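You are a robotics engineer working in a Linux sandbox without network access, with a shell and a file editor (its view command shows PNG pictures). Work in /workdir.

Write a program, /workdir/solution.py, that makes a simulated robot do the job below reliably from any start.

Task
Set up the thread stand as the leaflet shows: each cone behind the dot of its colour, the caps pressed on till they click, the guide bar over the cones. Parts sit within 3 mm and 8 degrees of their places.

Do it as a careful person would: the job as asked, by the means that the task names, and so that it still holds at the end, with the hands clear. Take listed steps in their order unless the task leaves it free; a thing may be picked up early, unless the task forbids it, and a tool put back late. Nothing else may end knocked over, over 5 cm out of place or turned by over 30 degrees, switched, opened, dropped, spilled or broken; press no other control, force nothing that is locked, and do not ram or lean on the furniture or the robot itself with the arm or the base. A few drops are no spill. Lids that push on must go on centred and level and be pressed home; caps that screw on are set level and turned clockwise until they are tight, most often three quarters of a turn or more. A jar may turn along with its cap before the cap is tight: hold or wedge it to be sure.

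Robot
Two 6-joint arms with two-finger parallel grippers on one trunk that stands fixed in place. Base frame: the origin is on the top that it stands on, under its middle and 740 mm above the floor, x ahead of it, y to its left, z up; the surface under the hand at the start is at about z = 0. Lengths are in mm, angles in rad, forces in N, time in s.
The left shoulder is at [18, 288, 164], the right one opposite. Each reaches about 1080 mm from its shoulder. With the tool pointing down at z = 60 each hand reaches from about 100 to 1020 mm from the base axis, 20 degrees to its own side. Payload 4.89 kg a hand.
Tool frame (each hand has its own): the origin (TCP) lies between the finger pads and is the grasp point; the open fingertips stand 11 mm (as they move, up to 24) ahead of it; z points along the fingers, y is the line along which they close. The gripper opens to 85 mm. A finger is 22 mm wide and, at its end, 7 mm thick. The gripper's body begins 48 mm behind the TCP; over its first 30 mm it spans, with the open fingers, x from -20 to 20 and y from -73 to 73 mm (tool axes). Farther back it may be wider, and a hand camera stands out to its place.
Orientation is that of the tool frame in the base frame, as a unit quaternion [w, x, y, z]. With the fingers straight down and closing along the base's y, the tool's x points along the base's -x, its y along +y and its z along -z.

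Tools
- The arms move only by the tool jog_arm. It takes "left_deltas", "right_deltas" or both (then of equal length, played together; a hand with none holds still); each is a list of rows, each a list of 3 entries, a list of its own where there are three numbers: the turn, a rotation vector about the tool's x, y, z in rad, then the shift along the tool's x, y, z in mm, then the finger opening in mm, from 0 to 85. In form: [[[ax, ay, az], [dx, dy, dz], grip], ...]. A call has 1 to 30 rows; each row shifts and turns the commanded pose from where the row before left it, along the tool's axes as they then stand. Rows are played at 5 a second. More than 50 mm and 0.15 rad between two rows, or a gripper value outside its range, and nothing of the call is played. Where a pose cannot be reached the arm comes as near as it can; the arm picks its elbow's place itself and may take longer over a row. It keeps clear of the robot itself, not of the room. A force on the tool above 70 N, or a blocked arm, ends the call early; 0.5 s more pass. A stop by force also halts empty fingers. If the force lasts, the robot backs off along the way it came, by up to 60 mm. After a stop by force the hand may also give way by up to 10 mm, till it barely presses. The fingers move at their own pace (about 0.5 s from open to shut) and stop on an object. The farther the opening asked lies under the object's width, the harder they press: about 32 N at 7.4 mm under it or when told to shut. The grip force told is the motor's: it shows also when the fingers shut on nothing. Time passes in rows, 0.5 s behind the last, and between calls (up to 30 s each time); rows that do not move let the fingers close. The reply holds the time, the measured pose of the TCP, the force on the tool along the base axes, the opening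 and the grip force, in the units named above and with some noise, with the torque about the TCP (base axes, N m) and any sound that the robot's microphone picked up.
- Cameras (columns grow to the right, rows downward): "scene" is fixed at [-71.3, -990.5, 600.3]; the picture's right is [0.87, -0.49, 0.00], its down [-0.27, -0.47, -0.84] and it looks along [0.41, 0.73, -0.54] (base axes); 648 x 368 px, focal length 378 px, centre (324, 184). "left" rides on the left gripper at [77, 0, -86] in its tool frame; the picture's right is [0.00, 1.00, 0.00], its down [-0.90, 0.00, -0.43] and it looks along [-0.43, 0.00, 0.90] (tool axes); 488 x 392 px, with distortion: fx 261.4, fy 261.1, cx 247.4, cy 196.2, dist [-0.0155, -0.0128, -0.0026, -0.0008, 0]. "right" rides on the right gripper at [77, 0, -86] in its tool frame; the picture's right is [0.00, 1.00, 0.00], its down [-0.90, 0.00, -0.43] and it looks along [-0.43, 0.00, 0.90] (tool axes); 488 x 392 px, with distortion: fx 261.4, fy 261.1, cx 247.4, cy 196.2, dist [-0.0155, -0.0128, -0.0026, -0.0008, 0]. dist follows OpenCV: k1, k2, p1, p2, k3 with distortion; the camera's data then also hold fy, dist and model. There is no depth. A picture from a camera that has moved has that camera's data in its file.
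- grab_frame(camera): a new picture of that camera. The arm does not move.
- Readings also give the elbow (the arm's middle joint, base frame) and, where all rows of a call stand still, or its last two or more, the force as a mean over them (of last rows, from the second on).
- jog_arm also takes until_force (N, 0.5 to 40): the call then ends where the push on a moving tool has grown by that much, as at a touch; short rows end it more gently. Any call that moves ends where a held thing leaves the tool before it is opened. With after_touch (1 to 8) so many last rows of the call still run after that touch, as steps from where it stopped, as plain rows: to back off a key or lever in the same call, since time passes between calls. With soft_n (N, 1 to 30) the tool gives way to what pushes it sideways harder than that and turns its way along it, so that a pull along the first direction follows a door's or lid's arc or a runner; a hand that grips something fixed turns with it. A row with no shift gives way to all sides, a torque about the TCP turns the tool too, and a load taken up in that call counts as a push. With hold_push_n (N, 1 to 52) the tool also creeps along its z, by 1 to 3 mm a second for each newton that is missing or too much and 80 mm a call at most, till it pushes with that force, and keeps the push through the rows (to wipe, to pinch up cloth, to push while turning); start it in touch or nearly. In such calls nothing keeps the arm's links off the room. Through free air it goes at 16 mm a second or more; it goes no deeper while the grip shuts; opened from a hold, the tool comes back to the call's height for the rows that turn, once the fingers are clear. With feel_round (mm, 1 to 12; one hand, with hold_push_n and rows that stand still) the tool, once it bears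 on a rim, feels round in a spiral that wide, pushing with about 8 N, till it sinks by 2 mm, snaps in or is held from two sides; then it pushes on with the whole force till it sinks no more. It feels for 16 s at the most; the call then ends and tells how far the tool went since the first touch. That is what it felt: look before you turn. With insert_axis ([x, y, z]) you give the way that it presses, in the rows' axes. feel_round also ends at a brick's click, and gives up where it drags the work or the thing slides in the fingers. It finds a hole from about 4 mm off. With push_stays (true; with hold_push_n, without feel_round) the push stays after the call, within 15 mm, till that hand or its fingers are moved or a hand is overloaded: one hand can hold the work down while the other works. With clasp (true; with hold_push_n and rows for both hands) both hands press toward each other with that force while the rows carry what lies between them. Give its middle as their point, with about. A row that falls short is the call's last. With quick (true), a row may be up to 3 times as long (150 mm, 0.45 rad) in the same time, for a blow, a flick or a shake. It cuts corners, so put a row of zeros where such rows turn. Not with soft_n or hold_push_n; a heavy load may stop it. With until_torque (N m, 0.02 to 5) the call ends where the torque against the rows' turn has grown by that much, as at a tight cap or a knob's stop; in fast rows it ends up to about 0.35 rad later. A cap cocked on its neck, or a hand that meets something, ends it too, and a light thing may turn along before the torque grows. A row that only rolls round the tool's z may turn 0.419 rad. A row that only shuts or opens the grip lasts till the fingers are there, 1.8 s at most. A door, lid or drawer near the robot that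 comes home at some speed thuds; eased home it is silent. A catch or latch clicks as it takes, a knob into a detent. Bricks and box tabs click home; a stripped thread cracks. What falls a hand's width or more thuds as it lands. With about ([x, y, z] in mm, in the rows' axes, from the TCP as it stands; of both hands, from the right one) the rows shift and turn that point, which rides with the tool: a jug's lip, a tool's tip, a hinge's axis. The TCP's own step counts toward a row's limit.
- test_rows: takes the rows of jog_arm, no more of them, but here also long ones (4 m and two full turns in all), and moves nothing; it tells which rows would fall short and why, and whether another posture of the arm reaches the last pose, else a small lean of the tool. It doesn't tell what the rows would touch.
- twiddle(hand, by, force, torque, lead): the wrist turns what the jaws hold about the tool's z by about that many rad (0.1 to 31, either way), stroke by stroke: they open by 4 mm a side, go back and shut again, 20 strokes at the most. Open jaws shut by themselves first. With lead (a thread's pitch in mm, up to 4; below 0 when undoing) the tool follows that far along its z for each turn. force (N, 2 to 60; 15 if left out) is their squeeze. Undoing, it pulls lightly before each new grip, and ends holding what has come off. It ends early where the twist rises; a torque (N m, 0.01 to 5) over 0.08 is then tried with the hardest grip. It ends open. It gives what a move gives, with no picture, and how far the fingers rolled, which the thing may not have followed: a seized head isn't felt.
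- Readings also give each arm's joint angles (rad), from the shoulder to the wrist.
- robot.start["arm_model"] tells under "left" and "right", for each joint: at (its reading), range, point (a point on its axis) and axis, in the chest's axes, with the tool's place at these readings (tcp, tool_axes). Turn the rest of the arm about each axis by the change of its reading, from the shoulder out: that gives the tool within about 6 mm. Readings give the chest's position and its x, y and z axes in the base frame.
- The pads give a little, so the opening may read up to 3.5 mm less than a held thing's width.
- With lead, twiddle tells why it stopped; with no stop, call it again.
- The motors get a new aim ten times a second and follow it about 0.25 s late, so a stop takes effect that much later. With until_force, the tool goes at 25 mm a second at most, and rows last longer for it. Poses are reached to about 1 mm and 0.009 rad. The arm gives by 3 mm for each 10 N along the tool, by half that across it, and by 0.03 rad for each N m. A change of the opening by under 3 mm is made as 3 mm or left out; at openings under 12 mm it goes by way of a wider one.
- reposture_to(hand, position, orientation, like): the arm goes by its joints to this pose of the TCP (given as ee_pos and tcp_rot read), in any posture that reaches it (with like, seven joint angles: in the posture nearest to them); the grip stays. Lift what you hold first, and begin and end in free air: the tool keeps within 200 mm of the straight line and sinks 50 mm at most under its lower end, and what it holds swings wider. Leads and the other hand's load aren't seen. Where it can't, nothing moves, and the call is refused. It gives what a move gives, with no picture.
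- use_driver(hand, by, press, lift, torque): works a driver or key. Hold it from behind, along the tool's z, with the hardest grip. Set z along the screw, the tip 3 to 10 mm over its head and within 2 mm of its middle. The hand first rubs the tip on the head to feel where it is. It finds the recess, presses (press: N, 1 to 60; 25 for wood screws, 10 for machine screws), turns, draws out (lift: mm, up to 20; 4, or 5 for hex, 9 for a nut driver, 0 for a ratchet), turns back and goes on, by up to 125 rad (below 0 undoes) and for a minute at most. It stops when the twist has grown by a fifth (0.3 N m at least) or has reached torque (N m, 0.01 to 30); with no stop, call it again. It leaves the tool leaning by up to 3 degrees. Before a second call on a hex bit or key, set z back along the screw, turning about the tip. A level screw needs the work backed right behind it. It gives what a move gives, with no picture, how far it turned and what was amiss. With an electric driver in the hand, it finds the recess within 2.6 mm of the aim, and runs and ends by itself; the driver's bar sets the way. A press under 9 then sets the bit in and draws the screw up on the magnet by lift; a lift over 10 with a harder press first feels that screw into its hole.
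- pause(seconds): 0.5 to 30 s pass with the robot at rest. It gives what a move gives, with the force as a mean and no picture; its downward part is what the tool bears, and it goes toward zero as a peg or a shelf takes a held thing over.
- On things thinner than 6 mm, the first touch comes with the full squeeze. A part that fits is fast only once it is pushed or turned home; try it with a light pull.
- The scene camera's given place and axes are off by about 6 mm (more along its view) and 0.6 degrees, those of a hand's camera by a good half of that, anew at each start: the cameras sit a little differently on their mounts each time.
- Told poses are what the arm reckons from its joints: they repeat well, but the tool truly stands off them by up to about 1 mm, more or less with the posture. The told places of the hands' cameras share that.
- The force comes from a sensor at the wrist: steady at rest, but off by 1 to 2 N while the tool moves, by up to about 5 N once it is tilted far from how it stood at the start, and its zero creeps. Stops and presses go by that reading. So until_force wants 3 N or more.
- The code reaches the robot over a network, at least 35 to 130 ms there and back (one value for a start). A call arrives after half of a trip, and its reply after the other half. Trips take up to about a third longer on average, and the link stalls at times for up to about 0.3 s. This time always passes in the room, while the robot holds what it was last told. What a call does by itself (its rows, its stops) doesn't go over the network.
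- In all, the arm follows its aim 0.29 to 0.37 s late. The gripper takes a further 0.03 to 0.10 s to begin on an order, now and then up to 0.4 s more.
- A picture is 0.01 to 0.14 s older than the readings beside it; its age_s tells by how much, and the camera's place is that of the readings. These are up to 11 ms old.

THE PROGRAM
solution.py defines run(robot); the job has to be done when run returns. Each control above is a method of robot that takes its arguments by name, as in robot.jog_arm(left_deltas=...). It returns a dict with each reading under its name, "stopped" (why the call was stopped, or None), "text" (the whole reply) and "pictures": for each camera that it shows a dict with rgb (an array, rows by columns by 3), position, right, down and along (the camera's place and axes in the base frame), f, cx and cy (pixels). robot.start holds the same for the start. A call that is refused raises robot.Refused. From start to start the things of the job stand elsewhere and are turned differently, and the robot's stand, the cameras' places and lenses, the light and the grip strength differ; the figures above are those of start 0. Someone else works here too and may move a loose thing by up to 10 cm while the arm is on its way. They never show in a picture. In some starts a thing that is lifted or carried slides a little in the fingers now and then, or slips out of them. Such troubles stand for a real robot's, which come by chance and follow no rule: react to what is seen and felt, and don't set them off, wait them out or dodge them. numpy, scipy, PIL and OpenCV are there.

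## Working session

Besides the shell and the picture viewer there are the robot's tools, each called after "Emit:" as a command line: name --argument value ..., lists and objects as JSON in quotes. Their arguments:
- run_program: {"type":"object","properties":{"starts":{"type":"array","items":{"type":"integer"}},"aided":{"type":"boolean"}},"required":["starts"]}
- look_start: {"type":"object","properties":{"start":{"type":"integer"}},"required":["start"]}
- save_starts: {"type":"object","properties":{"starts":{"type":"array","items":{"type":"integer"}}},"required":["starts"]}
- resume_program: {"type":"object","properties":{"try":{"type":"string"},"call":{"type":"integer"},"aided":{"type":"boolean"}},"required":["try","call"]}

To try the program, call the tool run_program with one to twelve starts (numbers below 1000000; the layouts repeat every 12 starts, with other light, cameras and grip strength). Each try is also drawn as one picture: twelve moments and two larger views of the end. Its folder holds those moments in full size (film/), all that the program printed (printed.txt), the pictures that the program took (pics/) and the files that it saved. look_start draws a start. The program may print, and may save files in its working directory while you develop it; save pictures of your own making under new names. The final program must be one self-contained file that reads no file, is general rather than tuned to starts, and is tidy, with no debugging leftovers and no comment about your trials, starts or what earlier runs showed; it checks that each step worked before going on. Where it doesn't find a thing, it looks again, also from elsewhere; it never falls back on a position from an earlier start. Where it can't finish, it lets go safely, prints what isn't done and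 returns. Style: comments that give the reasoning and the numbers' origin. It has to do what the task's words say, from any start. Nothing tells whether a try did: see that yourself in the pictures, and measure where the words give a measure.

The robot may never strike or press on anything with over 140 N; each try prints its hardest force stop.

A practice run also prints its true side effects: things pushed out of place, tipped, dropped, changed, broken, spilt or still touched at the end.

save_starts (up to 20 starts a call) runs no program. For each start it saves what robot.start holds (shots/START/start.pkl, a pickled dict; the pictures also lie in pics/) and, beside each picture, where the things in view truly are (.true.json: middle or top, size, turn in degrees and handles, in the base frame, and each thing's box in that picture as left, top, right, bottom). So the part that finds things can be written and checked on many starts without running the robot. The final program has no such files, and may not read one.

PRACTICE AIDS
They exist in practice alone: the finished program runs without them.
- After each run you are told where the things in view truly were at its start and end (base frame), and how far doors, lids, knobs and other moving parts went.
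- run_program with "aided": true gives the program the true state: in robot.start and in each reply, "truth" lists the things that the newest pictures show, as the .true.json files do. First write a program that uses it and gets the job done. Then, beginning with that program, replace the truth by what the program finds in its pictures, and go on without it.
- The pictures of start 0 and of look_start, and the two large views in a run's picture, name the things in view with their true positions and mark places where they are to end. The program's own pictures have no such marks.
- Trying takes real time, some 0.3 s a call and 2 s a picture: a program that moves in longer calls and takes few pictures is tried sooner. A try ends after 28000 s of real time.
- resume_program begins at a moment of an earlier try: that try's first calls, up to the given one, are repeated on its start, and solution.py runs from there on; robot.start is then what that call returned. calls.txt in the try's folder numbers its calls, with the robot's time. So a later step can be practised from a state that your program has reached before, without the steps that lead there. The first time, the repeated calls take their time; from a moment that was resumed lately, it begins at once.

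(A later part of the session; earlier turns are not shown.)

```bash
cd /workdir && sed -n 1,420p solution.py
```

```text
"""Sets up the thread stand in the leaflet's order: felt pads, cone holders, cones, caps, mast, guide bar.

The hand cameras survey the table and are calibrated on the stand's four dots. Each part is then looked at
from close by, taken with a grip that clears its neighbours, measured in the fingers and lowered under a force
guard; a look at its place ends the step. A part that was moved or has slipped is searched for, and stood up
again if it has fallen. Lengths are in mm, angles in rad, forces in N. Sizes of parts and of the hand were
measured in pictures of the hand cameras; those of the arm come from its joint model.
"""
import itertools
from collections import Counter
from dataclasses import dataclass

import cv2
import numpy as np
from scipy.ndimage import binary_erosion
from scipy.optimize import differential_evolution, least_squares
from scipy.spatial.transform import Rotation

UP = np.array([0.0, 0.0, 1.0])
DOWN = np.diag([-1.0, 1.0, -1.0])      # tool axes with the fingers down and the camera on the robot's side


class Trouble(Exception):
    """A step did not go as it should; the message says what was seen or felt."""


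def turn(vector):
    return Rotation.from_rotvec(vector).as_matrix()


def turn_vector(matrix):
    return Rotation.from_matrix(matrix).as_rotvec()


def wrap(angle, period=2 * np.pi):
    return (angle + period / 2) % period - period / 2


def unit(vector):
    return vector / np.linalg.norm(vector, axis=-1, keepdims=True)


def box_corners(x, y, z):
    return np.array(list(itertools.product(x, y, z)), float)


# ---------------------------------------------------------------------------------------------------------------
# The things of the job. Each is a few convex pieces, which serve both to find it and to keep clear of it.
# ---------------------------------------------------------------------------------------------------------------

TABLE, GREY, WHITE, WOOD, RED, GREEN, BLUE, YELLOW, METAL, HIDDEN = range(10)
THREADS = {RED: 'red', GREEN: 'green', BLUE: 'blue', YELLOW: 'yellow'}

# The stand's frame: origin on the table midway between the dots, x from the dots to the pins, y along the row.
ROW = np.array([-127.5, -42.5, 42.5, 127.5])
PLATE_TOP, DOT_Z, DOT_RADIUS = 18.0, 18.6, 8.0
PIN_X, PIN_TOP = 43.0, 149.0
SOCKET_X, SOCKET_TOP = 98.0, 52.0
MAST_LENGTH, MAST_IN_BLOCK = 210.0, 6.0        # the mast's foot stands 6 over the table while it is in its block
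BLOCK_TOP, CAP_HEIGHT = 36.0, 16.0
EYE_X, EYE_Z = -55.0, 9.7                      # the bar's eyes, from the foot of its hub


def circle(radius, z, middle=(0, 0), count=40):
    angle = np.arange(count) * 2 * np.pi / count
    return np.c_[middle[0] + radius * np.cos(angle), middle[1] + radius * np.sin(angle), np.full(count, z)]


def drum(*rings, middle=(0, 0)):
    return np.vstack([circle(radius, z, middle) for radius, z in rings])


def cone_pieces(colour):
    return [(colour, drum((28, 7), (21, 93), (19.7, 95.5))), (WHITE, drum((11, 95.5), (11, 105))),
            (WHITE, drum((23, 0), (23, 7)))]


PIECES = {
    'pad': [(GREY, drum((27, 0), (27, 9)))],
    'holder': [(GREY, drum((23, 0), (23, 4))), (GREY, drum((17.2, 4), (13.5, 42.5), (11.4, 47)))],
    'cap': [(WHITE, drum((17, 0), (18, 1.5), (18, 2.5), (17, 4))),
            (WHITE, drum((11, 4), (11, 15), (10.3, CAP_HEIGHT)))],
    'block': [(WOOD, box_corners((-34.3, 34.3), (-34.3, 34.3), (0, BLOCK_TOP)))],
    'mast': [(METAL, box_corners((-6, 6), (-6, 6), (0, MAST_LENGTH)))],
    'bar': [(WHITE, box_corners((-12, 12), (-12, 12), (0, 26))), (WHITE, box_corners((-47, -12), (-6, 6), (0, 10))),
            (WHITE, box_corners((-63, -47), (-142, 142), (0, 10)))],
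    'stand': [(WHITE, np.vstack([drum((20, 0), (20, PLATE_TOP), middle=(x, y)) for x in (7, 95) for y in (-158, 158)])),
              (WHITE, box_corners((SOCKET_X - 13, SOCKET_X + 13), (-13, 13), (PLATE_TOP, SOCKET_TOP)))]
             + [(METAL, drum((4, PLATE_TOP), (4, PIN_TOP), middle=(PIN_X, y))) for y in ROW],
    # The leaflet leans back from its foot; in eight strips its slope shows in the map of heights.
    'leaflet': [(WHITE, np.array([[x * 135, y, x * 265] for x in (i / 8, (i + 1) / 8) for y in (-210, 210)]))
                for i in range(8)] + [(METAL, box_corners((135, 195), (-210, 210), (0, 265)))],
    **{name: cone_pieces(colour) for colour, name in THREADS.items()},
}

# Rims on top of a part, or (at height 0) under it: they show even against a background of the part's own colour.
RIMS = {
    'pad': [circle(4.6, 9)],
    'holder': [circle(4.4, 47)],
    'cap': [circle(4.2, CAP_HEIGHT), circle(10.3, CAP_HEIGHT), circle(4.4, 0), circle(17, 0)],
    'mast': [box_corners((-6, 6), (-6, 6), (MAST_LENGTH,))],
    'bar': [circle(6.5, EYE_Z, (EYE_X, y)) for y in ROW],
    **{name: [circle(8.3, 105), circle(11, 105)] for name in THREADS.values()},
}


def frame_of(point, matrix=np.eye(3)):
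    frame = np.eye(4)
    frame[:3, :3], frame[:3, 3] = matrix, point
    return frame


def upright(point, yaw=0.0):
    return frame_of(point, turn(yaw * UP))


def pitched(point, yaw, pitch):
    """A frame whose y axis is level: any way in which a round part, or the mast on a face, can lie."""
    return frame_of(point, turn(yaw * UP) @ turn((0, pitch, 0)))


def placed(frame, points):
    """Points of a frame (or of each of several) in the frame's parent."""
    return np.asarray(points, float) @ np.swapaxes(frame[..., :3, :3], -1, -2) + (
        frame[:3, 3] if frame.ndim == 2 else frame[:, None, :3, 3])


@dataclass(eq=False)
class Thing:
    kind: str
    frame: np.ndarray                  # origin in the middle of its underside, z up when it stands as it should
    match: float = 1.0                 # how much of its outline the pictures bear out

    @property
    def point(self):
        return self.frame[:3, 3]

    @property
    def yaw(self):
        return np.arctan2(-self.frame[0, 1], self.frame[1, 1])

    @property
    def pitch(self):
        return np.arctan2(-self.frame[2, 0], self.frame[2, 2])

    @property
    def stands(self):
        return abs(self.pitch) < 0.15

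    @property
    def is_level(self):
        """On its foot or on its head."""
        return abs(np.sin(self.pitch)) < 0.15

    def pieces(self):
        return [placed(self.frame, points) for _, points in PIECES[self.kind]]

    def skin(self):
        """Points on its corners and along its edges."""
        return np.vstack([np.linspace(piece, np.roll(piece, k, 0), 200 // len(piece) + 1).reshape(-1, 3)
                          for piece in self.pieces() for k in (1, 2, 4)])


# ---------------------------------------------------------------------------------------------------------------
# The robot. A pose is (x, y, z, yaw, tilt): the fingers always close along a level line, yaw turns the tool about
# the vertical, and tilt leans it so that its camera comes over the fingers.
# ---------------------------------------------------------------------------------------------------------------

ARM_FOOT = (60.0, 420.0)               # x and |y| of an arm's first axis
SHOULDER_Z, UPPER_ARM, FOREARM = 164.0, 425.0, 392.0
SHOULDER_ASIDE, WRIST_ASIDE = 138.0, 134.0     # from the arm's plane, toward the robot's middle
WRIST_LINK, WRIST_TO_TCP = 100.0, 242.0
ROW_SHIFT, ROW_TURN = 45.0, 0.135      # a tenth under jog_arm's limits
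EMPTY = 5.0                            # no part is so thin; the mast, at 12 mm, is the thinnest
POST = [(np.array([0.0, 0, 0]), np.array([0.0, 0, 40]), 52), (np.array([55.0, 0, 85]), np.array([-90.0, 0, 85]), 38),
        (np.array([10.0, 0, 100]), np.array([-250.0, 0, 700]), 35)]       # the camera post between the arms


def capsule_points(start, end, spacing=25):
    return np.linspace(start, end, 2 + int(np.linalg.norm(end - start) / spacing))


def pose(point, yaw=0.0, tilt=0.0):
    return np.array([*point, yaw, tilt], float)


def raised(q, height):
    return q + [0, 0, height, 0, 0]


def axes(q):
    return turn(q[3] * UP) @ turn([0, q[4], 0]) @ DOWN


def fingertip(opening):
    """How far the fingertips stand ahead of the TCP; the linkage draws them back as it opens."""
    return np.interp(opening, [12, 24, 40, 54, 70, 85], [24.5, 24.2, 22.5, 20.3, 16.3, 11.1])


def hand_pieces(opening):
    """The hand as convex pieces in the tool frame: each is two cross-sections of four corners."""
    half, tip = opening / 2, fingertip(opening)

    def section(width, y0, y1, z):
        return box_corners((-width, width), (y0, y1), (z,))

    finger = [section(11, half, half + 7.5, tip), section(11, half, half + 14, tip - 33),
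              section(19, half + 3, half + 31, tip - 43), section(20, 8, 73, -72), section(20, 8, 70, -95)]
    pieces = [np.array([a, b]) * [1, side, 1] for a, b in zip(finger, finger[1:]) for side in (1, -1)]
    for x, y, z in (((-20, 20), 45, (-48, -100)),       # palm
                    ((-58, -20), 19, (-83, -120)),      # plug box
                    ((60, 97), 17, (-84, -118))):       # camera
        pieces.append(np.array([box_corners(x, (-y, y), (level,)) for level in z]))
    return pieces


def hand_points(opening):
    """Points all over the hand, at most 8 mm apart, so that not even a pin can pass between them."""
    points = []
    for piece in hand_pieces(opening):
        c = piece.reshape(2, 2, 2, 3)
        weights = []
        for axis in range(3):
            length = np.linalg.norm(np.diff(c, axis=axis), axis=-1).max()
            t = np.linspace(0, 1, int(length / 8) + 2)
            weights.append(np.c_[1 - t, t])
        grid = np.einsum('ai,bj,ck,ijkd->abcd', *weights, c)
        skin = np.ones(grid.shape[:3], bool)
        skin[1:-1, 1:-1, 1:-1] = False
        points.append(grid[skin])
    return np.vstack(points)


class Arm:
    """One arm with its camera. jog_arm adds its rows to the pose last commanded, so that pose is tracked here."""

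    def __init__(self, robot, hand):
        self.robot, self.hand = robot, hand
        self.side = 1 if hand == 'left' else -1
        self.foot = np.array([ARM_FOOT[0], self.side * ARM_FOOT[1], 0.0])
        self.reply = robot.start
        self.point, self.axes = self.measured()
        self.opening = float(np.clip(self.width, 0, 85))
        self.clicks = 0                # how many the microphone has told during this arm's moves
        self.load = self.hold = None   # the thing in the fingers, in the tool frame, and how it is gripped
        self.mount = np.zeros(6)       # shift and turn of the camera from its told place, in its own axes
        self.table_tint, self.table_light = None, 4.7      # how this camera shows the table; learnt from its pictures

    @property
    def width(self):
        return self.reply[self.hand + '_width']

    @property
    def q(self):
        """The commanded pose, with the yaw counted so that the last joint stays within half a turn of its middle."""
        yaw = np.arctan2(-self.axes[0, 1], self.axes[1, 1])
        tilt = np.arctan2(self.axes[2, 0], -self.axes[2, 2])
        return self.unwound(pose(self.point, yaw, tilt))

    def measured(self):
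        w, x, y, z = self.reply[self.hand + '_tcp_rot']
        return np.array(self.reply[self.hand + '_ee_pos'], float), Rotation.from_quat([x, y, z, w]).as_matrix()

    def wrist(self, q):
        """Distance and bearing of the wrist from the arm's foot, and the bearing of the arm's plane."""
        offset = q[:3] - WRIST_TO_TCP * axes(q)[:, 2] - self.foot
        distance, bearing = np.hypot(*offset[:2]), np.arctan2(offset[1], offset[0])
        return distance, bearing, bearing + self.side * np.arcsin(min(1.0, WRIST_ASIDE / distance))

    def unwound(self, q):
        plane = self.wrist(q)[2]
        return pose(q[:3], plane + wrap(q[3] - plane), q[4])

    def links(self, q):
        """The arm at a pose, elbow up, as capsules (end, end, radius); None if it is out of reach."""
        plane = self.wrist(q)[2]
        out = np.array([np.cos(plane), np.sin(plane), 0])
        inward = self.side * np.cross(out, UP)
        along = axes(q)[:, 2]
        wrist = q[:3] - WRIST_TO_TCP * along
        joint = wrist - WRIST_LINK * unit(self.side * np.cross(inward, along))
        shoulder = self.foot + SHOULDER_Z * UP
        reach, rise = (joint - shoulder) @ out, joint[2] - SHOULDER_Z
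        span = np.hypot(reach, rise)
        if not 125 < span < UPPER_ARM + FOREARM - 10:
            return None
        bend = np.arccos((span ** 2 + UPPER_ARM ** 2 - FOREARM ** 2) / (2 * span * UPPER_ARM))
        angle = np.arctan2(rise, reach) + bend
        elbow = shoulder + UPPER_ARM * (np.cos(angle) * out + np.sin(angle) * UP)
        aside = SHOULDER_ASIDE * inward
        return [(self.foot, shoulder, 76), (shoulder, shoulder + 1.15 * aside, 62),
                (shoulder + aside, elbow + aside, 55), (elbow, elbow + 1.1 * aside, 58),
                (elbow, joint - WRIST_ASIDE * inward, 42), (joint - (WRIST_ASIDE + 15) * inward, joint, 42),
                (joint, wrist, 42), (wrist - 20 * along, q[:3] - 125 * along, 42)]

    def sweep(self, start, goal):
        """Poses from start to goal that swing the wrist round the arm's foot, so it never cuts across the arm."""
        (r0, b0, _), (r1, b1, _) = self.wrist(start), self.wrist(goal)
        count = 1 + int(max(np.hypot(r1 - r0, max(r0, r1) * (b1 - b0)) / 40, np.linalg.norm((goal - start)[3:]) / 0.13))
        path = []
        for t in np.linspace(0, 1, count + 1):
            q = start + t * (goal - start)
            r, b = r0 + t * (r1 - r0), b0 + t * (b1 - b0)
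            q[:2] = self.foot[:2] + r * np.array([np.cos(b), np.sin(b)]) + WRIST_TO_TCP * axes(q)[:2, 2]
            path.append(q)
        return path

    def rows(self, path):
        """One row for each pose of a path."""
        point, frame, rows = self.point, self.axes, []
        for q in path:
            rows.append([turn_vector(frame.T @ axes(q)).tolist(), (frame.T @ (q[:3] - point)).tolist(), self.opening])
            point, frame = q[:3], axes(q)
        return {self.hand + '_deltas': rows}

    def can_follow(self, path):
        """Asks the robot whether the path is in reach and clear of the robot itself."""
        keep = np.unique(np.linspace(len(path) - 1, 0, 30).round().astype(int))
        try:
            return 'fall short' not in self.robot.test_rows(**self.rows([path[i] for i in keep]))['text']
        except self.robot.Refused:
            return False

    def follow(self, path, step=ROW_SHIFT, guard=None):
        """Moves through the poses. Returns True if a touch of `guard` newtons ended the move."""
        todo, last = [], self.q
        for q in path:
            change = np.r_[q[:3] - last[:3], wrap(q[3:] - last[3:])]
            count = 1 + int(max(np.linalg.norm(change[:3]) / step, np.linalg.norm(change[3:]) / ROW_TURN))
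            todo += list(np.linspace(last, last + change, count + 1)[1:])
            last = todo[-1]
        while todo:
            batch, todo = todo[:30], todo[30:]
            self.reply = self.robot.jog_arm(**self.rows(batch), **({'until_force': guard} if guard else {}))
            self.point, self.axes = self.measured()
            self.clicks += 'snap' in self.reply['text']
            stopped = self.reply['stopped'] or ''
            # A loss isn't always told, and is also told when one finger loses its light touch of a pad.
            if self.load and ('left the tool' in stopped or self.width < EMPTY) and not self.holds():
                raise Trouble(f'the {self.load.kind} slipped out of the fingers')
            if 'left the tool' in stopped:
                todo = batch[1 + np.argmin([np.linalg.norm(q[:3] - self.point) for q in batch]):] + todo
            elif guard and 'force' in stopped:
                return True
            elif stopped or np.linalg.norm(self.point - batch[-1][:3]) > 6:
                raise Trouble(stopped or f'the {self.hand} arm fell short of its aim')
            else:
                # The arm rests within about 1 mm and 0.009 rad of its aim, on either side: leaning a little toward
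                # each reading keeps the tracked pose from drifting.
                self.point = 0.75 * batch[-1][:3] + 0.25 * self.point
                self.axes = axes(batch[-1]) @ turn(0.25 * turn_vector(axes(batch[-1]).T @ self.axes))
        return False

    def grip(self, opening):
        """Three still rows let the fingers settle. Returns the opening that they came to.
        Felt gives way in jerks, each of which ends the call; a pad that is lifted before the last one drops out."""
        self.opening = float(opening)
        for _ in range(6):
            self.reply = self.robot.jog_arm(**{self.hand + '_deltas': [[[0, 0, 0], [0, 0, 0], self.opening]] * 3})
            if not self.reply['stopped']:
                break
        return self.width

    def holds(self):
        """Whether something is between the fingers. Empty, they show under 0.4 N unless they are shut."""
        for _ in range(2):
            if self.grip(self.opening) > EMPTY and self.reply[self.hand + '_gripper_force'] > 1:
                return True
        return False
# ---------------------------------------------------------------------------------------------------------------
# Pictures.
# ---------------------------------------------------------------------------------------------------------------

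# log(red / green) and log(blue / green) of each colour less those of the table top, which cancels a camera's cast.
# Red, wood and yellow have a paler entry too, for their blurred edges.
TINTS = np.array([(TABLE, 0, 0), (GREY, 0.19, -0.12), (WOOD, 0.55, -0.55), (GREEN, -0.42, -0.5), (BLUE, -0.15, 0.42),
                  (RED, 1.2, -0.17), (RED, 0.8, -0.12), (WOOD, 0.42, -0.38),
                  (YELLOW, 0.42, -1.15), (YELLOW, 0.28, -0.75)], np.float32)


class View:
    """A picture of a hand camera, with a colour name for every pixel; the robot's own parts count as hidden."""

    def __init__(self, arm, picture, capsules):
        self.arm = arm
        self.tool = frame_of(*arm.measured())
        self.told_point = np.array(picture['position'], float)
        self.told_axes = Rotation.from_matrix(np.array([picture[k] for k in ('right', 'down', 'along')]).T).as_matrix()
        self.focal = np.array([picture['f'], picture.get('fy', picture['f'])])
        self.centre = np.array([picture['cx'], picture['cy']])
        self.distortion = picture.get('dist', [0] * 5)
        self.rgb = np.asarray(picture['rgb'], np.float32)
        self.smooth = cv2.GaussianBlur(self.rgb, (0, 0), 0.8)
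        self.labels = self.name_colours(self.hidden(capsules))

    def camera(self, mount=None):
        mount = self.arm.mount if mount is None else mount
        return self.told_point + self.told_axes @ mount[:3], self.told_axes @ turn(mount[3:])

    def depth(self, points):
        point, frame = self.camera()
        return (points - point) @ frame[:, 2]

    def project(self, points, mount=None):
        point, frame = self.camera(mount)
        local = (points - point) @ frame
        # The lens model holds inside the picture only, so far-off directions are clipped to just outside it.
        depth = np.maximum(local[..., 2], np.hypot(local[..., 0], local[..., 1]) / 2.5 + 1e-6)
        x, y = local[..., 0] / depth, local[..., 1] / depth
        k1, k2, p1, p2 = self.distortion[:4]
        r2 = np.minimum(x * x + y * y, 2.0)
        gain = 1 + k1 * r2 + k2 * r2 * r2
        return np.stack([x * gain + 2 * p1 * x * y + p2 * (r2 + 2 * x * x),
                         y * gain + 2 * p2 * x * y + p1 * (r2 + 2 * y * y)], -1) * self.focal + self.centre

    def cover(self, pieces, grow=0):
        """The pixels that these convex pieces cover."""
        mask = np.zeros(self.rgb.shape[:2], np.uint8)
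        for points in pieces:
            if self.depth(points).max() > 10:
```

Emit:
run_program --starts '[95,96,97,98,99,100,101,102,103,104,105,106]'

```text
start 95: the program ran to its end; ended at 651 s after 587 calls; force stops 0; side effects: none; picture: runs/050_start95/film.png
truly, at the start (base frame, mm): thread stand base middle [406.0, -87.0, 74.0], turned -90.0 degrees; cone holder middle [534.0, -222.0, 24.0], turned -67.0 degrees; yellow thread cone middle [460.0, -404.0, 53.0], turned -84.0 degrees; felt pad middle [215.0, 320.0, 5.0], turned 106.0 degrees; cone holder middle [275.0, -226.0, 24.0], turned 51.0 degrees; green thread cone middle [444.0, 143.0, 53.0], turned -81.0 degrees; felt pad middle [299.0, 333.0, 5.0], turned 162.0 degrees; cone holder middle [89.0, -160.0, 24.0], turned -128.0 degrees; red thread cone middle [409.0, -319.0, 53.0], turned -99.0 degrees; felt pad middle [519.0, 268.0, 5.0], turned 39.0 degrees; cone holder middle [192.0, -545.0, 24.0], turned 21.0 degrees; blue thread cone middle [429.0, 233.0, 53.0], turned -92.0 degrees; square mast middle [566.0, -416.0, 111.0], turned -121.0 degrees; thread guide bar middle [235.0, -5.0, 13.0], turned -101.0 degrees; spool cap middle [262.0, 240.0, 8.0], turned -117.0 degrees; spool cap middle [387.0, -409.0, 8.0], turned -91.0 degrees
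truly, at the end (base frame, mm): thread stand base middle [406.0, -87.0, 74.0], turned -90.0 degrees; felt pad middle [398.0, 40.0, 22.0], turned 42.0 degrees; cone holder middle [398.0, -129.0, 50.0], turned -73.0 degrees; yellow thread cone middle [398.0, 39.0, 83.0], turned -69.0 degrees; felt pad middle [398.0, -45.0, 22.0], turned 121.0 degrees; cone holder middle [398.0, -215.0, 50.0], turned 36.0 degrees; green thread cone middle [398.0, -45.0, 83.0], turned -66.0 degrees; felt pad middle [397.0, -129.0, 22.0], turned 168.0 degrees; red thread cone middle [398.0, -129.0, 83.0], turned -99.0 degrees; felt pad middle [397.0, -215.0, 22.0], turned 51.0 degrees; blue thread cone middle [399.0, -214.0, 83.0], turned -137.0 degrees; square mast middle [451.0, -87.0, 123.0], turned -90.0 degrees; thread guide bar middle [422.0, -87.0, 220.0], turned -90.0 degrees; spool cap middle [397.0, 40.0, 145.0], turned -111.0 degrees; spool cap middle [398.0, -130.0, 145.0], turned -75.0 degrees; spool cap middle [398.0, -45.0, 145.0], turned -67.0 degrees
The thread stand is set up.

start 96: the program ran to its end; ended at 774 s after 638 calls; force stops 0; side effects: none; picture: runs/050_start96/film.png
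truly, at the start (base frame, mm): thread stand base middle [367.0, -152.0, 74.0], turned -89.0 degrees; felt pad middle [329.0, 262.0, 5.0], turned -35.0 degrees; cone holder middle [168.0, -341.0, 24.0], turned -46.0 degrees; yellow thread cone middle [427.0, -454.0, 53.0], turned -82.0 degrees; felt pad middle [269.0, 72.0, 5.0], turned -94.0 degrees; cone holder middle [209.0, -501.0, 24.0], turned 82.0 degrees; green thread cone middle [433.0, 91.0, 53.0], turned -98.0 degrees; felt pad middle [520.0, 9.0, 5.0], turned -113.0 degrees; cone holder middle [518.0, -214.0, 24.0], turned 158.0 degrees; red thread cone middle [485.0, -336.0, 53.0], turned -86.0 degrees; felt pad middle [282.0, 380.0, 5.0], turned -13.0 degrees; cone holder middle [234.0, -661.0, 24.0], turned -59.0 degrees; blue thread cone middle [509.0, 205.0, 53.0], turned 41.0 degrees; square mast middle [557.0, -550.0, 111.0], turned -121.0 degrees; thread guide bar middle [197.0, -147.0, 13.0], turned -78.0 degrees; spool cap middle [339.0, 182.0, 8.0], turned -88.0 degrees
truly, at the end (base frame, mm): thread stand base middle [367.0, -152.0, 74.0], turned -89.0 degrees; felt pad middle [357.0, -110.0, 22.0], turned -36.0 degrees; yellow thread cone middle [355.0, -24.0, 83.0], turned -65.0 degrees; felt pad middle [359.0, -194.0, 22.0], turned -69.0 degrees; green thread cone middle [357.0, -110.0, 83.0], turned -126.0 degrees; felt pad middle [362.0, -280.0, 22.0], turned -142.0 degrees; cone holder middle [362.0, -279.0, 50.0], turned 158.0 degrees; red thread cone middle [360.0, -194.0, 83.0], turned -85.0 degrees; felt pad middle [356.0, -24.0, 22.0], turned -15.0 degrees; blue thread cone middle [362.0, -279.0, 83.0], turned -2.0 degrees; square mast middle [411.0, -150.0, 123.0], turned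 -89.0 degrees; thread guide bar middle [383.0, -151.0, 220.0], turned -89.0 degrees; spool cap middle [358.0, -109.0, 145.0], turned -69.0 degrees; spool cap middle [355.0, -24.0, 145.0], turned 70.0 degrees; spool cap middle [360.0, -194.0, 145.0], turned -113.0 degrees; spool cap middle [362.0, -279.0, 145.0], turned -110.0 degrees
Trying again: the hand touched something 3 mm short of the pad.
The thread stand is set up.

start 97: the program ran to its end; ended at 672 s after 490 calls; force stops 0; side effects: none; picture: runs/050_start97/film.png
truly, at the start (base frame, mm): thread stand base middle [356.0, 100.0, 74.0], turned -91.0 degrees; felt pad middle [253.0, 482.0, 5.0], turned -179.0 degrees; cone holder middle [306.0, -405.0, 24.0], turned 149.0 degrees; yellow thread cone middle [418.0, -219.0, 53.0], turned -114.0 degrees; felt pad middle [351.0, 496.0, 5.0], turned 3.0 degrees; green thread cone middle [469.0, 330.0, 53.0], turned -4.0 degrees; felt pad middle [511.0, 243.0, 5.0], turned -28.0 degrees; cone holder middle [246.0, -249.0, 24.0], turned -95.0 degrees; red thread cone middle [487.0, -25.0, 53.0], turned -170.0 degrees; blue thread cone middle [478.0, 434.0, 53.0], turned -143.0 degrees; square mast middle [355.0, -318.0, 111.0], turned -99.0 degrees; thread guide bar middle [222.0, 139.0, 13.0], turned 91.0 degrees; spool cap middle [258.0, 359.0, 8.0], turned -124.0 degrees; spool cap middle [331.0, -221.0, 8.0], turned -125.0 degrees; spool cap middle [376.0, 346.0, 8.0], turned -89.0 degrees; spool cap middle [212.0, -75.0, 8.0], turned -57.0 degrees
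truly, at the end (base frame, mm): thread stand base middle [356.0, 100.0, 74.0], turned -91.0 degrees; felt pad middle [347.0, 58.0, 22.0], turned -180.0 degrees; yellow thread cone middle [350.0, 228.0, 83.0], turned -70.0 degrees; felt pad middle [348.0, 142.0, 22.0], turned -27.0 degrees; green thread cone middle [348.0, 142.0, 83.0], turned -5.0 degrees; felt pad middle [344.0, -27.0, 22.0], turned -18.0 degrees; red thread cone middle [347.0, 58.0, 83.0], turned -141.0 degrees; felt pad middle [352.0, 227.0, 22.0], turned 31.0 degrees; cone holder middle [345.0, -27.0, 50.0], turned -148.0 degrees; blue thread cone middle [344.0, -28.0, 83.0], turned -159.0 degrees; square mast middle [400.0, 99.0, 123.0], turned -91.0 degrees; thread guide bar middle [372.0, 100.0, 220.0], turned -91.0 degrees; spool cap middle [351.0, 227.0, 145.0], turned -124.0 degrees; spool cap middle [347.0, 57.0, 145.0], turned -125.0 degrees; spool cap middle [349.0, 142.0, 145.0], turned -91.0 degrees; spool cap middle [345.0, -27.0, 145.0], turned -105.0 degrees
The thread stand is set up.

start 98: the program ran to its end; ended at 856 s after 806 calls; force stops 0; side effects: none; picture: runs/050_start98/film.png
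truly, at the start (base frame, mm): thread stand base middle [385.0, -101.0, 74.0], turned -97.0 degrees; felt pad middle [339.0, 287.0, 5.0], turned -4.0 degrees; cone holder middle [128.0, -557.0, 24.0], turned -135.0 degrees; yellow thread cone middle [524.0, -378.0, 53.0], turned -74.0 degrees; felt pad middle [545.0, 342.0, 5.0], turned 83.0 degrees; cone holder middle [382.0, -600.0, 24.0], turned 108.0 degrees; green thread cone middle [501.0, 139.0, 53.0], turned -80.0 degrees; felt pad middle [216.0, 361.0, 5.0], turned -27.0 degrees; cone holder middle [157.0, -282.0, 24.0], turned 22.0 degrees; red thread cone middle [425.0, -373.0, 53.0], turned -80.0 degrees; felt pad middle [130.0, 170.0, 5.0], turned 11.0 degrees; cone holder middle [568.0, -470.0, 24.0], turned 87.0 degrees; blue thread cone middle [479.0, 239.0, 53.0], turned -146.0 degrees; square mast middle [395.0, -510.0, 111.0], turned -98.0 degrees; thread guide bar middle [233.0, -58.0, 13.0], turned -92.0 degrees; spool cap middle [251.0, 174.0, 8.0], turned -109.0 degrees
truly, at the end (base frame, mm): thread stand base middle [385.0, -101.0, 74.0], turned -97.0 degrees; felt pad middle [371.0, -142.0, 22.0], turned -14.0 degrees; yellow thread cone middle [391.0, 27.0, 83.0], turned -80.0 degrees; felt pad middle [381.0, -58.0, 22.0], turned 73.0 degrees; green thread cone middle [381.0, -57.0, 83.0], turned -72.0 degrees; felt pad middle [392.0, 26.0, 22.0], turned -23.0 degrees; cone holder middle [362.0, -226.0, 50.0], turned -42.0 degrees; red thread cone middle [371.0, -142.0, 83.0], turned -71.0 degrees; felt pad middle [363.0, -226.0, 22.0], turned 47.0 degrees; cone holder middle [372.0, -142.0, 50.0], turned 102.0 degrees; blue thread cone middle [362.0, -227.0, 83.0], turned 163.0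 degrees; square mast middle [429.0, -106.0, 123.0], turned -97.0 degrees; thread guide bar middle [401.0, -103.0, 220.0], turned -97.0 degrees; spool cap middle [391.0, 27.0, 145.0], turned -101.0 degrees; spool cap middle [372.0, -142.0, 145.0], turned -129.0 degrees; spool cap middle [382.0, -57.0, 145.0], turned -112.0 degrees
Trying again: the holder is not where it was.
Trying again: no clear way for the right arm to [ 370. -228.  242.].
The thread stand is set up.

start 99: the program ran to its end; ended at 656 s after 503 calls; force stops 0; side effects: none; picture: runs/050_start99/film.png
truly, at the start (base frame, mm): thread stand base middle [390.0, 21.0, 74.0], turned -88.0 degrees; felt pad middle [194.0, 419.0, 5.0], turned -10.0 degrees; cone holder middle [408.0, -201.0, 24.0], turned 84.0 degrees; yellow thread cone middle [413.0, -355.0, 53.0], turned -119.0 degrees; felt pad middle [335.0, 412.0, 5.0], turned 12.0 degrees; cone holder middle [449.0, -558.0, 24.0], turned 130.0 degrees; green thread cone middle [429.0, 252.0, 53.0], turned -160.0 degrees; felt pad middle [511.0, 80.0, 5.0], turned 2.0 degrees; cone holder middle [278.0, -373.0, 24.0], turned -165.0 degrees; red thread cone middle [510.0, -222.0, 53.0], turned -74.0 degrees; felt pad middle [159.0, 237.0, 5.0], turned 75.0 degrees; cone holder middle [390.0, -480.0, 24.0], turned 33.0 degrees; blue thread cone middle [545.0, 322.0, 53.0], turned -123.0 degrees; square mast middle [526.0, -400.0, 111.0], turned -122.0 degrees; thread guide bar middle [218.0, -77.0, 13.0], turned -111.0 degrees; spool cap middle [265.0, 264.0, 8.0], turned -71.0 degrees
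truly, at the end (base frame, mm): thread stand base middle [390.0, 21.0, 74.0], turned -88.0 degrees; felt pad middle [379.0, 147.0, 22.0], turned -12.0 degrees; cone holder middle [386.0, -107.0, 50.0], turned 83.0 degrees; yellow thread cone middle [379.0, 149.0, 83.0], turned -118.0 degrees; felt pad middle [380.0, 63.0, 22.0], turned 6.0 degrees; green thread cone middle [381.0, 62.0, 83.0], turned -158.0 degrees; felt pad middle [385.0, -107.0, 22.0], turned 13.0 degrees; cone holder middle [383.0, -22.0, 50.0], turned -165.0 degrees; red thread cone middle [383.0, -22.0, 83.0], turned -72.0 degrees; felt pad middle [383.0, -22.0, 22.0], turned 91.0 degrees; blue thread cone middle [385.0, -108.0, 83.0], turned -121.0 degrees; square mast middle [435.0, 22.0, 123.0], turned -88.0 degrees; thread guide bar middle [407.0, 21.0, 220.0], turned -88.0 degrees; spool cap middle [379.0, 148.0, 145.0], turned -68.0 degrees; spool cap middle [386.0, -107.0, 145.0], turned -89.0 degrees; spool cap middle [381.0, 63.0, 145.0], turned -93.0 degrees
The thread stand is set up.

start 100: the program ran to its end; ended at 732 s after 610 calls; force stops 0; side effects: none; picture: runs/050_start100/film.png
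truly, at the start (base frame, mm): thread stand base middle [379.0, -84.0, 74.0], turned -85.0 degrees; felt pad middle [402.0, 323.0, 5.0], turned 38.0 degrees; cone holder middle [102.0, -134.0, 24.0], turned 2.0 degrees; yellow thread cone middle [505.0, -403.0, 53.0], turned -96.0 degrees; felt pad middle [219.0, 363.0, 5.0], turned 121.0 degrees; cone holder middle [305.0, -543.0, 24.0], turned 90.0 degrees; green thread cone middle [431.0, 144.0, 53.0], turned -91.0 degrees; felt pad middle [130.0, -16.0, 5.0], turned 55.0 degrees; cone holder middle [219.0, -437.0, 24.0], turned -153.0 degrees; red thread cone middle [402.0, -352.0, 53.0], turned -87.0 degrees; felt pad middle [195.0, 128.0, 5.0], turned -126.0 degrees; cone holder middle [149.0, -223.0, 24.0], turned -60.0 degrees; blue thread cone middle [453.0, 227.0, 53.0], turned -117.0 degrees; square mast middle [549.0, -515.0, 111.0], turned -59.0 degrees; thread guide bar middle [245.0, -100.0, 13.0], turned -90.0 degrees; spool cap middle [323.0, 206.0, 8.0], turned -91.0 degrees
truly, at the end (base frame, mm): thread stand base middle [379.0, -84.0, 74.0], turned -85.0 degrees; felt pad middle [368.0, -43.0, 22.0], turned 48.0 degrees; yellow thread cone middle [361.0, 42.0, 83.0], turned -76.0 degrees; felt pad middle [361.0, 42.0, 22.0], turned 138.0 degrees; green thread cone middle [368.0, -42.0, 83.0], turned -70.0 degrees; felt pad middle [382.0, -213.0, 22.0], turned 27.0 degrees; red thread cone middle [374.0, -127.0, 83.0], turned -83.0 degrees; felt pad middle [374.0, -128.0, 22.0], turned 176.0 degrees; cone holder middle [381.0, -212.0, 50.0], turned -59.0 degrees; blue thread cone middle [381.0, -212.0, 83.0], turned -158.0 degrees; square mast middle [424.0, -80.0, 123.0], turned 5.0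 degrees; thread guide bar middle [396.0, -83.0, 220.0], turned -85.0 degrees; spool cap middle [368.0, -42.0, 145.0], turned -60.0 degrees; spool cap middle [361.0, 42.0, 145.0], turned -94.0 degrees; spool cap middle [375.0, -127.0, 145.0], turned -66.0 degrees; spool cap middle [381.0, -212.0, 145.0], turned -128.0 degrees
The thread stand is set up.

start 101: the program ran to its end; ended at 684 s after 493 calls; force stops 0; side effects: none; picture: runs/050_start101/film.png
truly, at the start (base frame, mm): thread stand base middle [420.0, 6.0, 74.0], turned -83.0 degrees; felt pad middle [122.0, 147.0, 5.0], turned 133.0 degrees; cone holder middle [244.0, -234.0, 24.0], turned 10.0 degrees; yellow thread cone middle [414.0, -315.0, 53.0], turned -95.0 degrees; felt pad middle [209.0, 428.0, 5.0], turned -164.0 degrees; cone holder middle [568.0, -337.0, 24.0], turned 134.0 degrees; green thread cone middle [518.0, 266.0, 53.0], turned -72.0 degrees; felt pad middle [122.0, 3.0, 5.0], turned -97.0 degrees; red thread cone middle [493.0, -226.0, 53.0], turned -10.0 degrees; felt pad middle [362.0, 475.0, 5.0], turned -15.0 degrees; cone holder middle [182.0, -352.0, 24.0], turned -81.0 degrees; blue thread cone middle [426.0, 304.0, 53.0], turned -54.0 degrees; square mast middle [452.0, -405.0, 111.0], turned -106.0 degrees; thread guide bar middle [256.0, 26.0, 13.0], turned -90.0 degrees; spool cap middle [328.0, 365.0, 8.0], turned -77.0 degrees; spool cap middle [339.0, -348.0, 8.0], turned 43.0 degrees
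truly, at the end (base frame, mm): thread stand base middle [420.0, 6.0, 74.0], turned -83.0 degrees; felt pad middle [417.0, -38.0, 22.0], turned -175.0 degrees; cone holder middle [427.0, -122.0, 50.0], turned 10.0 degrees; yellow thread cone middle [397.0, 132.0, 83.0], turned -88.0 degrees; felt pad middle [406.0, 48.0, 22.0], turned -158.0 degrees; green thread cone middle [406.0, 47.0, 83.0], turned -65.0 degrees; felt pad middle [429.0, -121.0, 22.0], turned -132.0 degrees; red thread cone middle [417.0, -37.0, 83.0], turned -3.0 degrees; felt pad middle [396.0, 131.0, 22.0], turned -38.0 degrees; blue thread cone middle [428.0, -122.0, 83.0], turned -46.0 degrees; square mast middle [464.0, 11.0, 123.0], turned -83.0 degrees; thread guide bar middle [436.0, 8.0, 220.0], turned -83.0 degrees; spool cap middle [407.0, 47.0, 145.0], turned -85.0 degrees; spool cap middle [396.0, 132.0, 145.0], turned 69.0 degrees; spool cap middle [417.0, -37.0, 145.0], turned -88.0 degrees; spool cap middle [428.0, -122.0, 145.0], turned -112.0 degrees
The thread stand is set up.

start 102: the program ran to its end; ended at 822 s after 921 calls; force stops 0; side effects: none; picture: runs/050_start102/film.png
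truly, at the start (base frame, mm): thread stand base middle [330.0, -50.0, 74.0], turned -90.0 degrees; cone holder middle [210.0, -323.0, 24.0], turned 38.0 degrees; yellow thread cone middle [493.0, -356.0, 53.0], turned -93.0 degrees; felt pad middle [493.0, 270.0, 5.0], turned -90.0 degrees; cone holder middle [439.0, -78.0, 24.0], turned -1.0 degrees; green thread cone middle [474.0, 65.0, 53.0], turned 0.0 degrees; felt pad middle [128.0, 210.0, 5.0], turned 166.0 degrees; red thread cone middle [390.0, -315.0, 53.0], turned -105.0 degrees; felt pad middle [193.0, 332.0, 5.0], turned 30.0 degrees; cone holder middle [218.0, -469.0, 24.0], turned 24.0 degrees; blue thread cone middle [367.0, 276.0, 53.0], turned -96.0 degrees; square mast middle [370.0, -471.0, 111.0], turned -101.0 degrees; thread guide bar middle [160.0, -34.0, 13.0], turned -91.0 degrees; spool cap middle [286.0, 271.0, 8.0], turned -107.0 degrees; spool cap middle [288.0, -358.0, 8.0], turned -106.0 degrees; spool cap middle [295.0, 175.0, 8.0], turned -77.0 degrees
truly, at the end (base frame, mm): thread stand base middle [330.0, -50.0, 74.0], turned -90.0 degrees; felt pad middle [322.0, 77.0, 22.0], turned -64.0 degrees; yellow thread cone middle [321.0, 79.0, 83.0], turned -93.0 degrees; felt pad middle [321.0, -92.0, 22.0], turned -95.0 degrees; cone holder middle [322.0, -177.0, 50.0], turned -15.0 degrees; green thread cone middle [322.0, -7.0, 83.0], turned -30.0 degrees; felt pad middle [322.0, -177.0, 22.0], turned 164.0 degrees; red thread cone middle [322.0, -91.0, 83.0], turned -105.0 degrees; felt pad middle [322.0, -8.0, 22.0], turned 32.0 degrees; blue thread cone middle [323.0, -178.0, 83.0], turned -96.0 degrees; square mast middle [375.0, -50.0, 123.0], turned -90.0 degrees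; thread guide bar middle [347.0, -50.0, 220.0], turned -90.0 degrees; spool cap middle [322.0, -7.0, 145.0], turned -110.0 degrees; spool cap middle [322.0, 78.0, 145.0], turned -46.0 degrees; spool cap middle [322.0, -92.0, 145.0], turned -47.0 degrees; spool cap middle [322.0, -177.0, 145.0], turned 24.0 degrees
Trying again: the pad is not where it was.
The thread stand is set up.

start 103: the program ran to its end; ended at 691 s after 592 calls; force stops 0; side effects: none; picture: runs/050_start103/film.png
truly, at the start (base frame, mm): thread stand base middle [386.0, -95.0, 74.0], turned -93.0 degrees; felt pad middle [343.0, 265.0, 5.0], turned 10.0 degrees; cone holder middle [187.0, -541.0, 24.0], turned -143.0 degrees; yellow thread cone middle [491.0, -423.0, 53.0], turned -92.0 degrees; felt pad middle [426.0, 390.0, 5.0], turned 5.0 degrees; cone holder middle [356.0, -548.0, 24.0], turned 118.0 degrees; green thread cone middle [485.0, 144.0, 53.0], turned -97.0 degrees; cone holder middle [263.0, -351.0, 24.0], turned -131.0 degrees; red thread cone middle [449.0, -325.0, 53.0], turned -85.0 degrees; felt pad middle [265.0, 86.0, 5.0], turned 100.0 degrees; cone holder middle [137.0, -282.0, 24.0], turned -80.0 degrees; blue thread cone middle [506.0, 237.0, 53.0], turned -103.0 degrees; square mast middle [447.0, -522.0, 111.0], turned -92.0 degrees; thread guide bar middle [228.0, -143.0, 13.0], turned -90.0 degrees; spool cap middle [226.0, 188.0, 8.0], turned -112.0 degrees; spool cap middle [335.0, -429.0, 8.0], turned -58.0 degrees
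truly, at the end (base frame, mm): thread stand base middle [386.0, -95.0, 74.0], turned -93.0 degrees; felt pad middle [375.0, -138.0, 22.0], turned 16.0 degrees; yellow thread cone middle [385.0, 32.0, 83.0], turned -80.0 degrees; felt pad middle [385.0, 32.0, 22.0], turned -20.0 degrees; green thread cone middle [380.0, -53.0, 83.0], turned -85.0 degrees; felt pad middle [380.0, -53.0, 22.0], turned -110.0 degrees; cone holder middle [371.0, -223.0, 50.0], turned -135.0 degrees; red thread cone middle [375.0, -138.0, 83.0], turned -88.0 degrees; felt pad middle [370.0, -223.0, 22.0], turned 50.0 degrees; cone holder middle [376.0, -138.0, 50.0], turned -154.0 degrees; blue thread cone middle [371.0, -223.0, 83.0], turned -150.0 degrees; square mast middle [431.0, -98.0, 123.0], turned -93.0 degrees; thread guide bar middle [403.0, -97.0, 220.0], turned -93.0 degrees; spool cap middle [385.0, 32.0, 145.0], turned -101.0 degrees; spool cap middle [376.0, -137.0, 145.0], turned -26.0 degrees; spool cap middle [380.0, -53.0, 145.0], turned -71.0 degrees
The thread stand is set up.

start 104: the program ran to its end; ended at 742 s after 662 calls; force stops 0; side effects: none; picture: runs/050_start104/film.png
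truly, at the start (base frame, mm): thread stand base middle [380.0, -100.0, 74.0], turned -90.0 degrees; felt pad middle [174.0, 373.0, 5.0], turned 126.0 degrees; cone holder middle [246.0, -408.0, 24.0], turned 139.0 degrees; yellow thread cone middle [462.0, -423.0, 53.0], turned -81.0 degrees; felt pad middle [500.0, -32.0, 5.0], turned -152.0 degrees; cone holder middle [410.0, -617.0, 24.0], turned -1.0 degrees; green thread cone middle [495.0, 110.0, 53.0], turned -102.0 degrees; felt pad middle [117.0, -12.0, 5.0], turned -18.0 degrees; cone holder middle [112.0, -174.0, 24.0], turned -90.0 degrees; red thread cone middle [403.0, -327.0, 53.0], turned -93.0 degrees; felt pad middle [44.0, 104.0, 5.0], turned -94.0 degrees; cone holder middle [566.0, -271.0, 24.0], turned 172.0 degrees; blue thread cone middle [498.0, 231.0, 53.0], turned -106.0 degrees; square mast middle [369.0, -535.0, 111.0], turned -90.0 degrees; thread guide bar middle [249.0, -16.0, 13.0], turned -87.0 degrees; spool cap middle [405.0, 189.0, 8.0], turned -59.0 degrees
truly, at the end (base frame, mm): thread stand base middle [380.0, -100.0, 74.0], turned -90.0 degrees; felt pad middle [373.0, 28.0, 22.0], turned 161.0 degrees; yellow thread cone middle [372.0, 27.0, 83.0], turned -66.0 degrees; felt pad middle [372.0, -228.0, 22.0], turned 176.0 degrees; green thread cone middle [372.0, -58.0, 83.0], turned -101.0 degrees; felt pad middle [372.0, -143.0, 22.0], turned -41.0 degrees; cone holder middle [372.0, -142.0, 50.0], turned -137.0 degrees; red thread cone middle [372.0, -142.0, 83.0], turned -92.0 degrees; felt pad middle [372.0, -57.0, 22.0], turned -11.0 degrees; cone holder middle [373.0, -227.0, 50.0], turned 173.0 degrees; blue thread cone middle [373.0, -228.0, 83.0], turned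 -151.0 degrees; square mast middle [425.0, -100.0, 123.0], turned -90.0 degrees; thread guide bar middle [397.0, -101.0, 220.0], turned -90.0 degrees; spool cap middle [372.0, 28.0, 145.0], turned -44.0 degrees; spool cap middle [372.0, -142.0, 145.0], turned 158.0 degrees; spool cap middle [372.0, -57.0, 145.0], turned 31.0 degrees
Trying again: the green slipped out of the fingers.
The thread stand is set up.

start 105: the program ran to its end; ended at 1514 s after 1541 calls; force stops 0; side effects: none; picture: runs/050_start105/film.png
truly, at the start (base frame, mm): thread stand base middle [371.0, -3.0, 74.0], turned -90.0 degrees; felt pad middle [248.0, 295.0, 5.0], turned 1.0 degrees; cone holder middle [524.0, -172.0, 24.0], turned -143.0 degrees; yellow thread cone middle [529.0, -286.0, 53.0], turned -65.0 degrees; felt pad middle [241.0, 372.0, 5.0], turned 172.0 degrees; cone holder middle [216.0, -397.0, 24.0], turned 152.0 degrees; green thread cone middle [447.0, 244.0, 53.0], turned 122.0 degrees; felt pad middle [68.0, 92.0, 5.0], turned 168.0 degrees; cone holder middle [537.0, -406.0, 24.0], turned -124.0 degrees; red thread cone middle [436.0, -236.0, 53.0], turned -79.0 degrees; felt pad middle [245.0, 211.0, 5.0], turned -102.0 degrees; cone holder middle [82.0, -232.0, 24.0], turned 85.0 degrees; blue thread cone middle [438.0, 380.0, 53.0], turned 68.0 degrees; square mast middle [399.0, -469.0, 111.0], turned -75.0 degrees; thread guide bar middle [199.0, -31.0, 13.0], turned -82.0 degrees; spool cap middle [331.0, 332.0, 8.0], turned -123.0 degrees
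truly, at the end (base frame, mm): thread stand base middle [371.0, -3.0, 74.0], turned -90.0 degrees; felt pad middle [363.0, 40.0, 22.0], turned 2.0 degrees; cone holder middle [362.0, -130.0, 50.0], turned -152.0 degrees; yellow thread cone middle [362.0, 123.0, 83.0], turned -65.0 degrees; felt pad middle [363.0, 124.0, 22.0], turned 167.0 degrees; cone holder middle [363.0, 124.0, 50.0], turned 0.0 degrees; green thread cone middle [362.0, 38.0, 83.0], turned 122.0 degrees; felt pad middle [362.0, -45.0, 22.0], turned -75.0 degrees; red thread cone middle [362.0, -45.0, 83.0], turned -78.0 degrees; felt pad middle [362.0, -131.0, 22.0], turned -84.0 degrees; blue thread cone middle [362.0, -130.0, 83.0], turned -6.0 degrees; square mast middle [415.0, -3.0, 123.0], turned -90.0 degrees; thread guide bar middle [387.0, -3.0, 220.0], turned -90.0 degrees; spool cap middle [363.0, 40.0, 145.0], turned -104.0 degrees; spool cap middle [363.0, 125.0, 145.0], turned -94.0 degrees; spool cap middle [363.0, -45.0, 145.0], turned -49.0 degrees
Trying again: the holder slipped out of the fingers.
Trying again: no grip on the holder clears its neighbours.
Trying again: the holder had fallen and is stood up first.
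Trying again: the holder slipped out of the fingers.
Trying again: the holder had fallen and is stood up first.
Trying again: the left arm fell short of its aim.
Trying again: the left arm fell short of its aim.
Trying again: the left arm fell short of its aim.
Trying again: the left arm fell short of its aim.
Trying again: the left arm fell short of its aim.
Trying again: the holder had fallen and is stood up first.
Trying again: the blue is not where it was.
Trying again: the blue slipped out of the fingers.
The thread stand is set up.

start 106: the program ran to its end; ended at 1119 s after 1077 calls; force stops 0; side effects: none; picture: runs/050_start106/film.png
truly, at the start (base frame, mm): thread stand base middle [338.0, -37.0, 74.0], turned -98.0 degrees; yellow thread cone middle [393.0, -386.0, 53.0], turned -109.0 degrees; felt pad middle [486.0, 289.0, 5.0], turned -118.0 degrees; cone holder middle [176.0, -357.0, 24.0], turned 95.0 degrees; green thread cone middle [485.0, 175.0, 53.0], turned -107.0 degrees; felt pad middle [431.0, 397.0, 5.0], turned -133.0 degrees; red thread cone middle [362.0, -288.0, 53.0], turned -107.0 degrees; felt pad middle [289.0, 399.0, 5.0], turned 112.0 degrees; cone holder middle [497.0, -453.0, 24.0], turned 0.0 degrees; blue thread cone middle [381.0, 274.0, 53.0], turned -65.0 degrees; square mast middle [331.0, -526.0, 111.0], turned -95.0 degrees; thread guide bar middle [174.0, 3.0, 13.0], turned -96.0 degrees; spool cap middle [279.0, 304.0, 8.0], turned -95.0 degrees; leaflet middle [603.0, -143.0, 133.0], turned -101.0 degrees
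truly, at the end (base frame, mm): thread stand base middle [338.0, -37.0, 74.0], turned -98.0 degrees; felt pad middle [324.0, -79.0, 22.0], turned 102.0 degrees; yellow thread cone middle [348.0, 89.0, 83.0], turned -102.0 degrees; felt pad middle [314.0, -162.0, 22.0], turned 34.0 degrees; cone holder middle [313.0, -162.0, 50.0], turned 61.0 degrees; green thread cone middle [335.0, 6.0, 83.0], turned -105.0 degrees; felt pad middle [347.0, 91.0, 22.0], turned -160.0 degrees; red thread cone middle [325.0, -79.0, 83.0], turned -114.0 degrees; felt pad middle [336.0, 5.0, 22.0], turned 99.0 degrees; cone holder middle [324.0, -78.0, 50.0], turned -8.0 degrees; blue thread cone middle [312.0, -163.0, 83.0], turned -73.0 degrees; thread guide bar middle [355.0, -40.0, 220.0], turned -98.0 degrees; spool cap middle [348.0, 90.0, 145.0], turned -140.0 degrees; spool cap middle [336.0, 6.0, 145.0], turned -84.0 degrees; spool cap middle [325.0, -78.0, 145.0], turned -81.0 degrees; mast holder middle [331.0, -526.0, 18.0], turned -95.0 degrees
Trying again: the pad slipped out of the fingers.
Trying again: the pad is not where it was.
Trying again: the holder slipped out of the fingers.
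Trying again: the holder had fallen and is stood up first.
The thread stand is set up.
```

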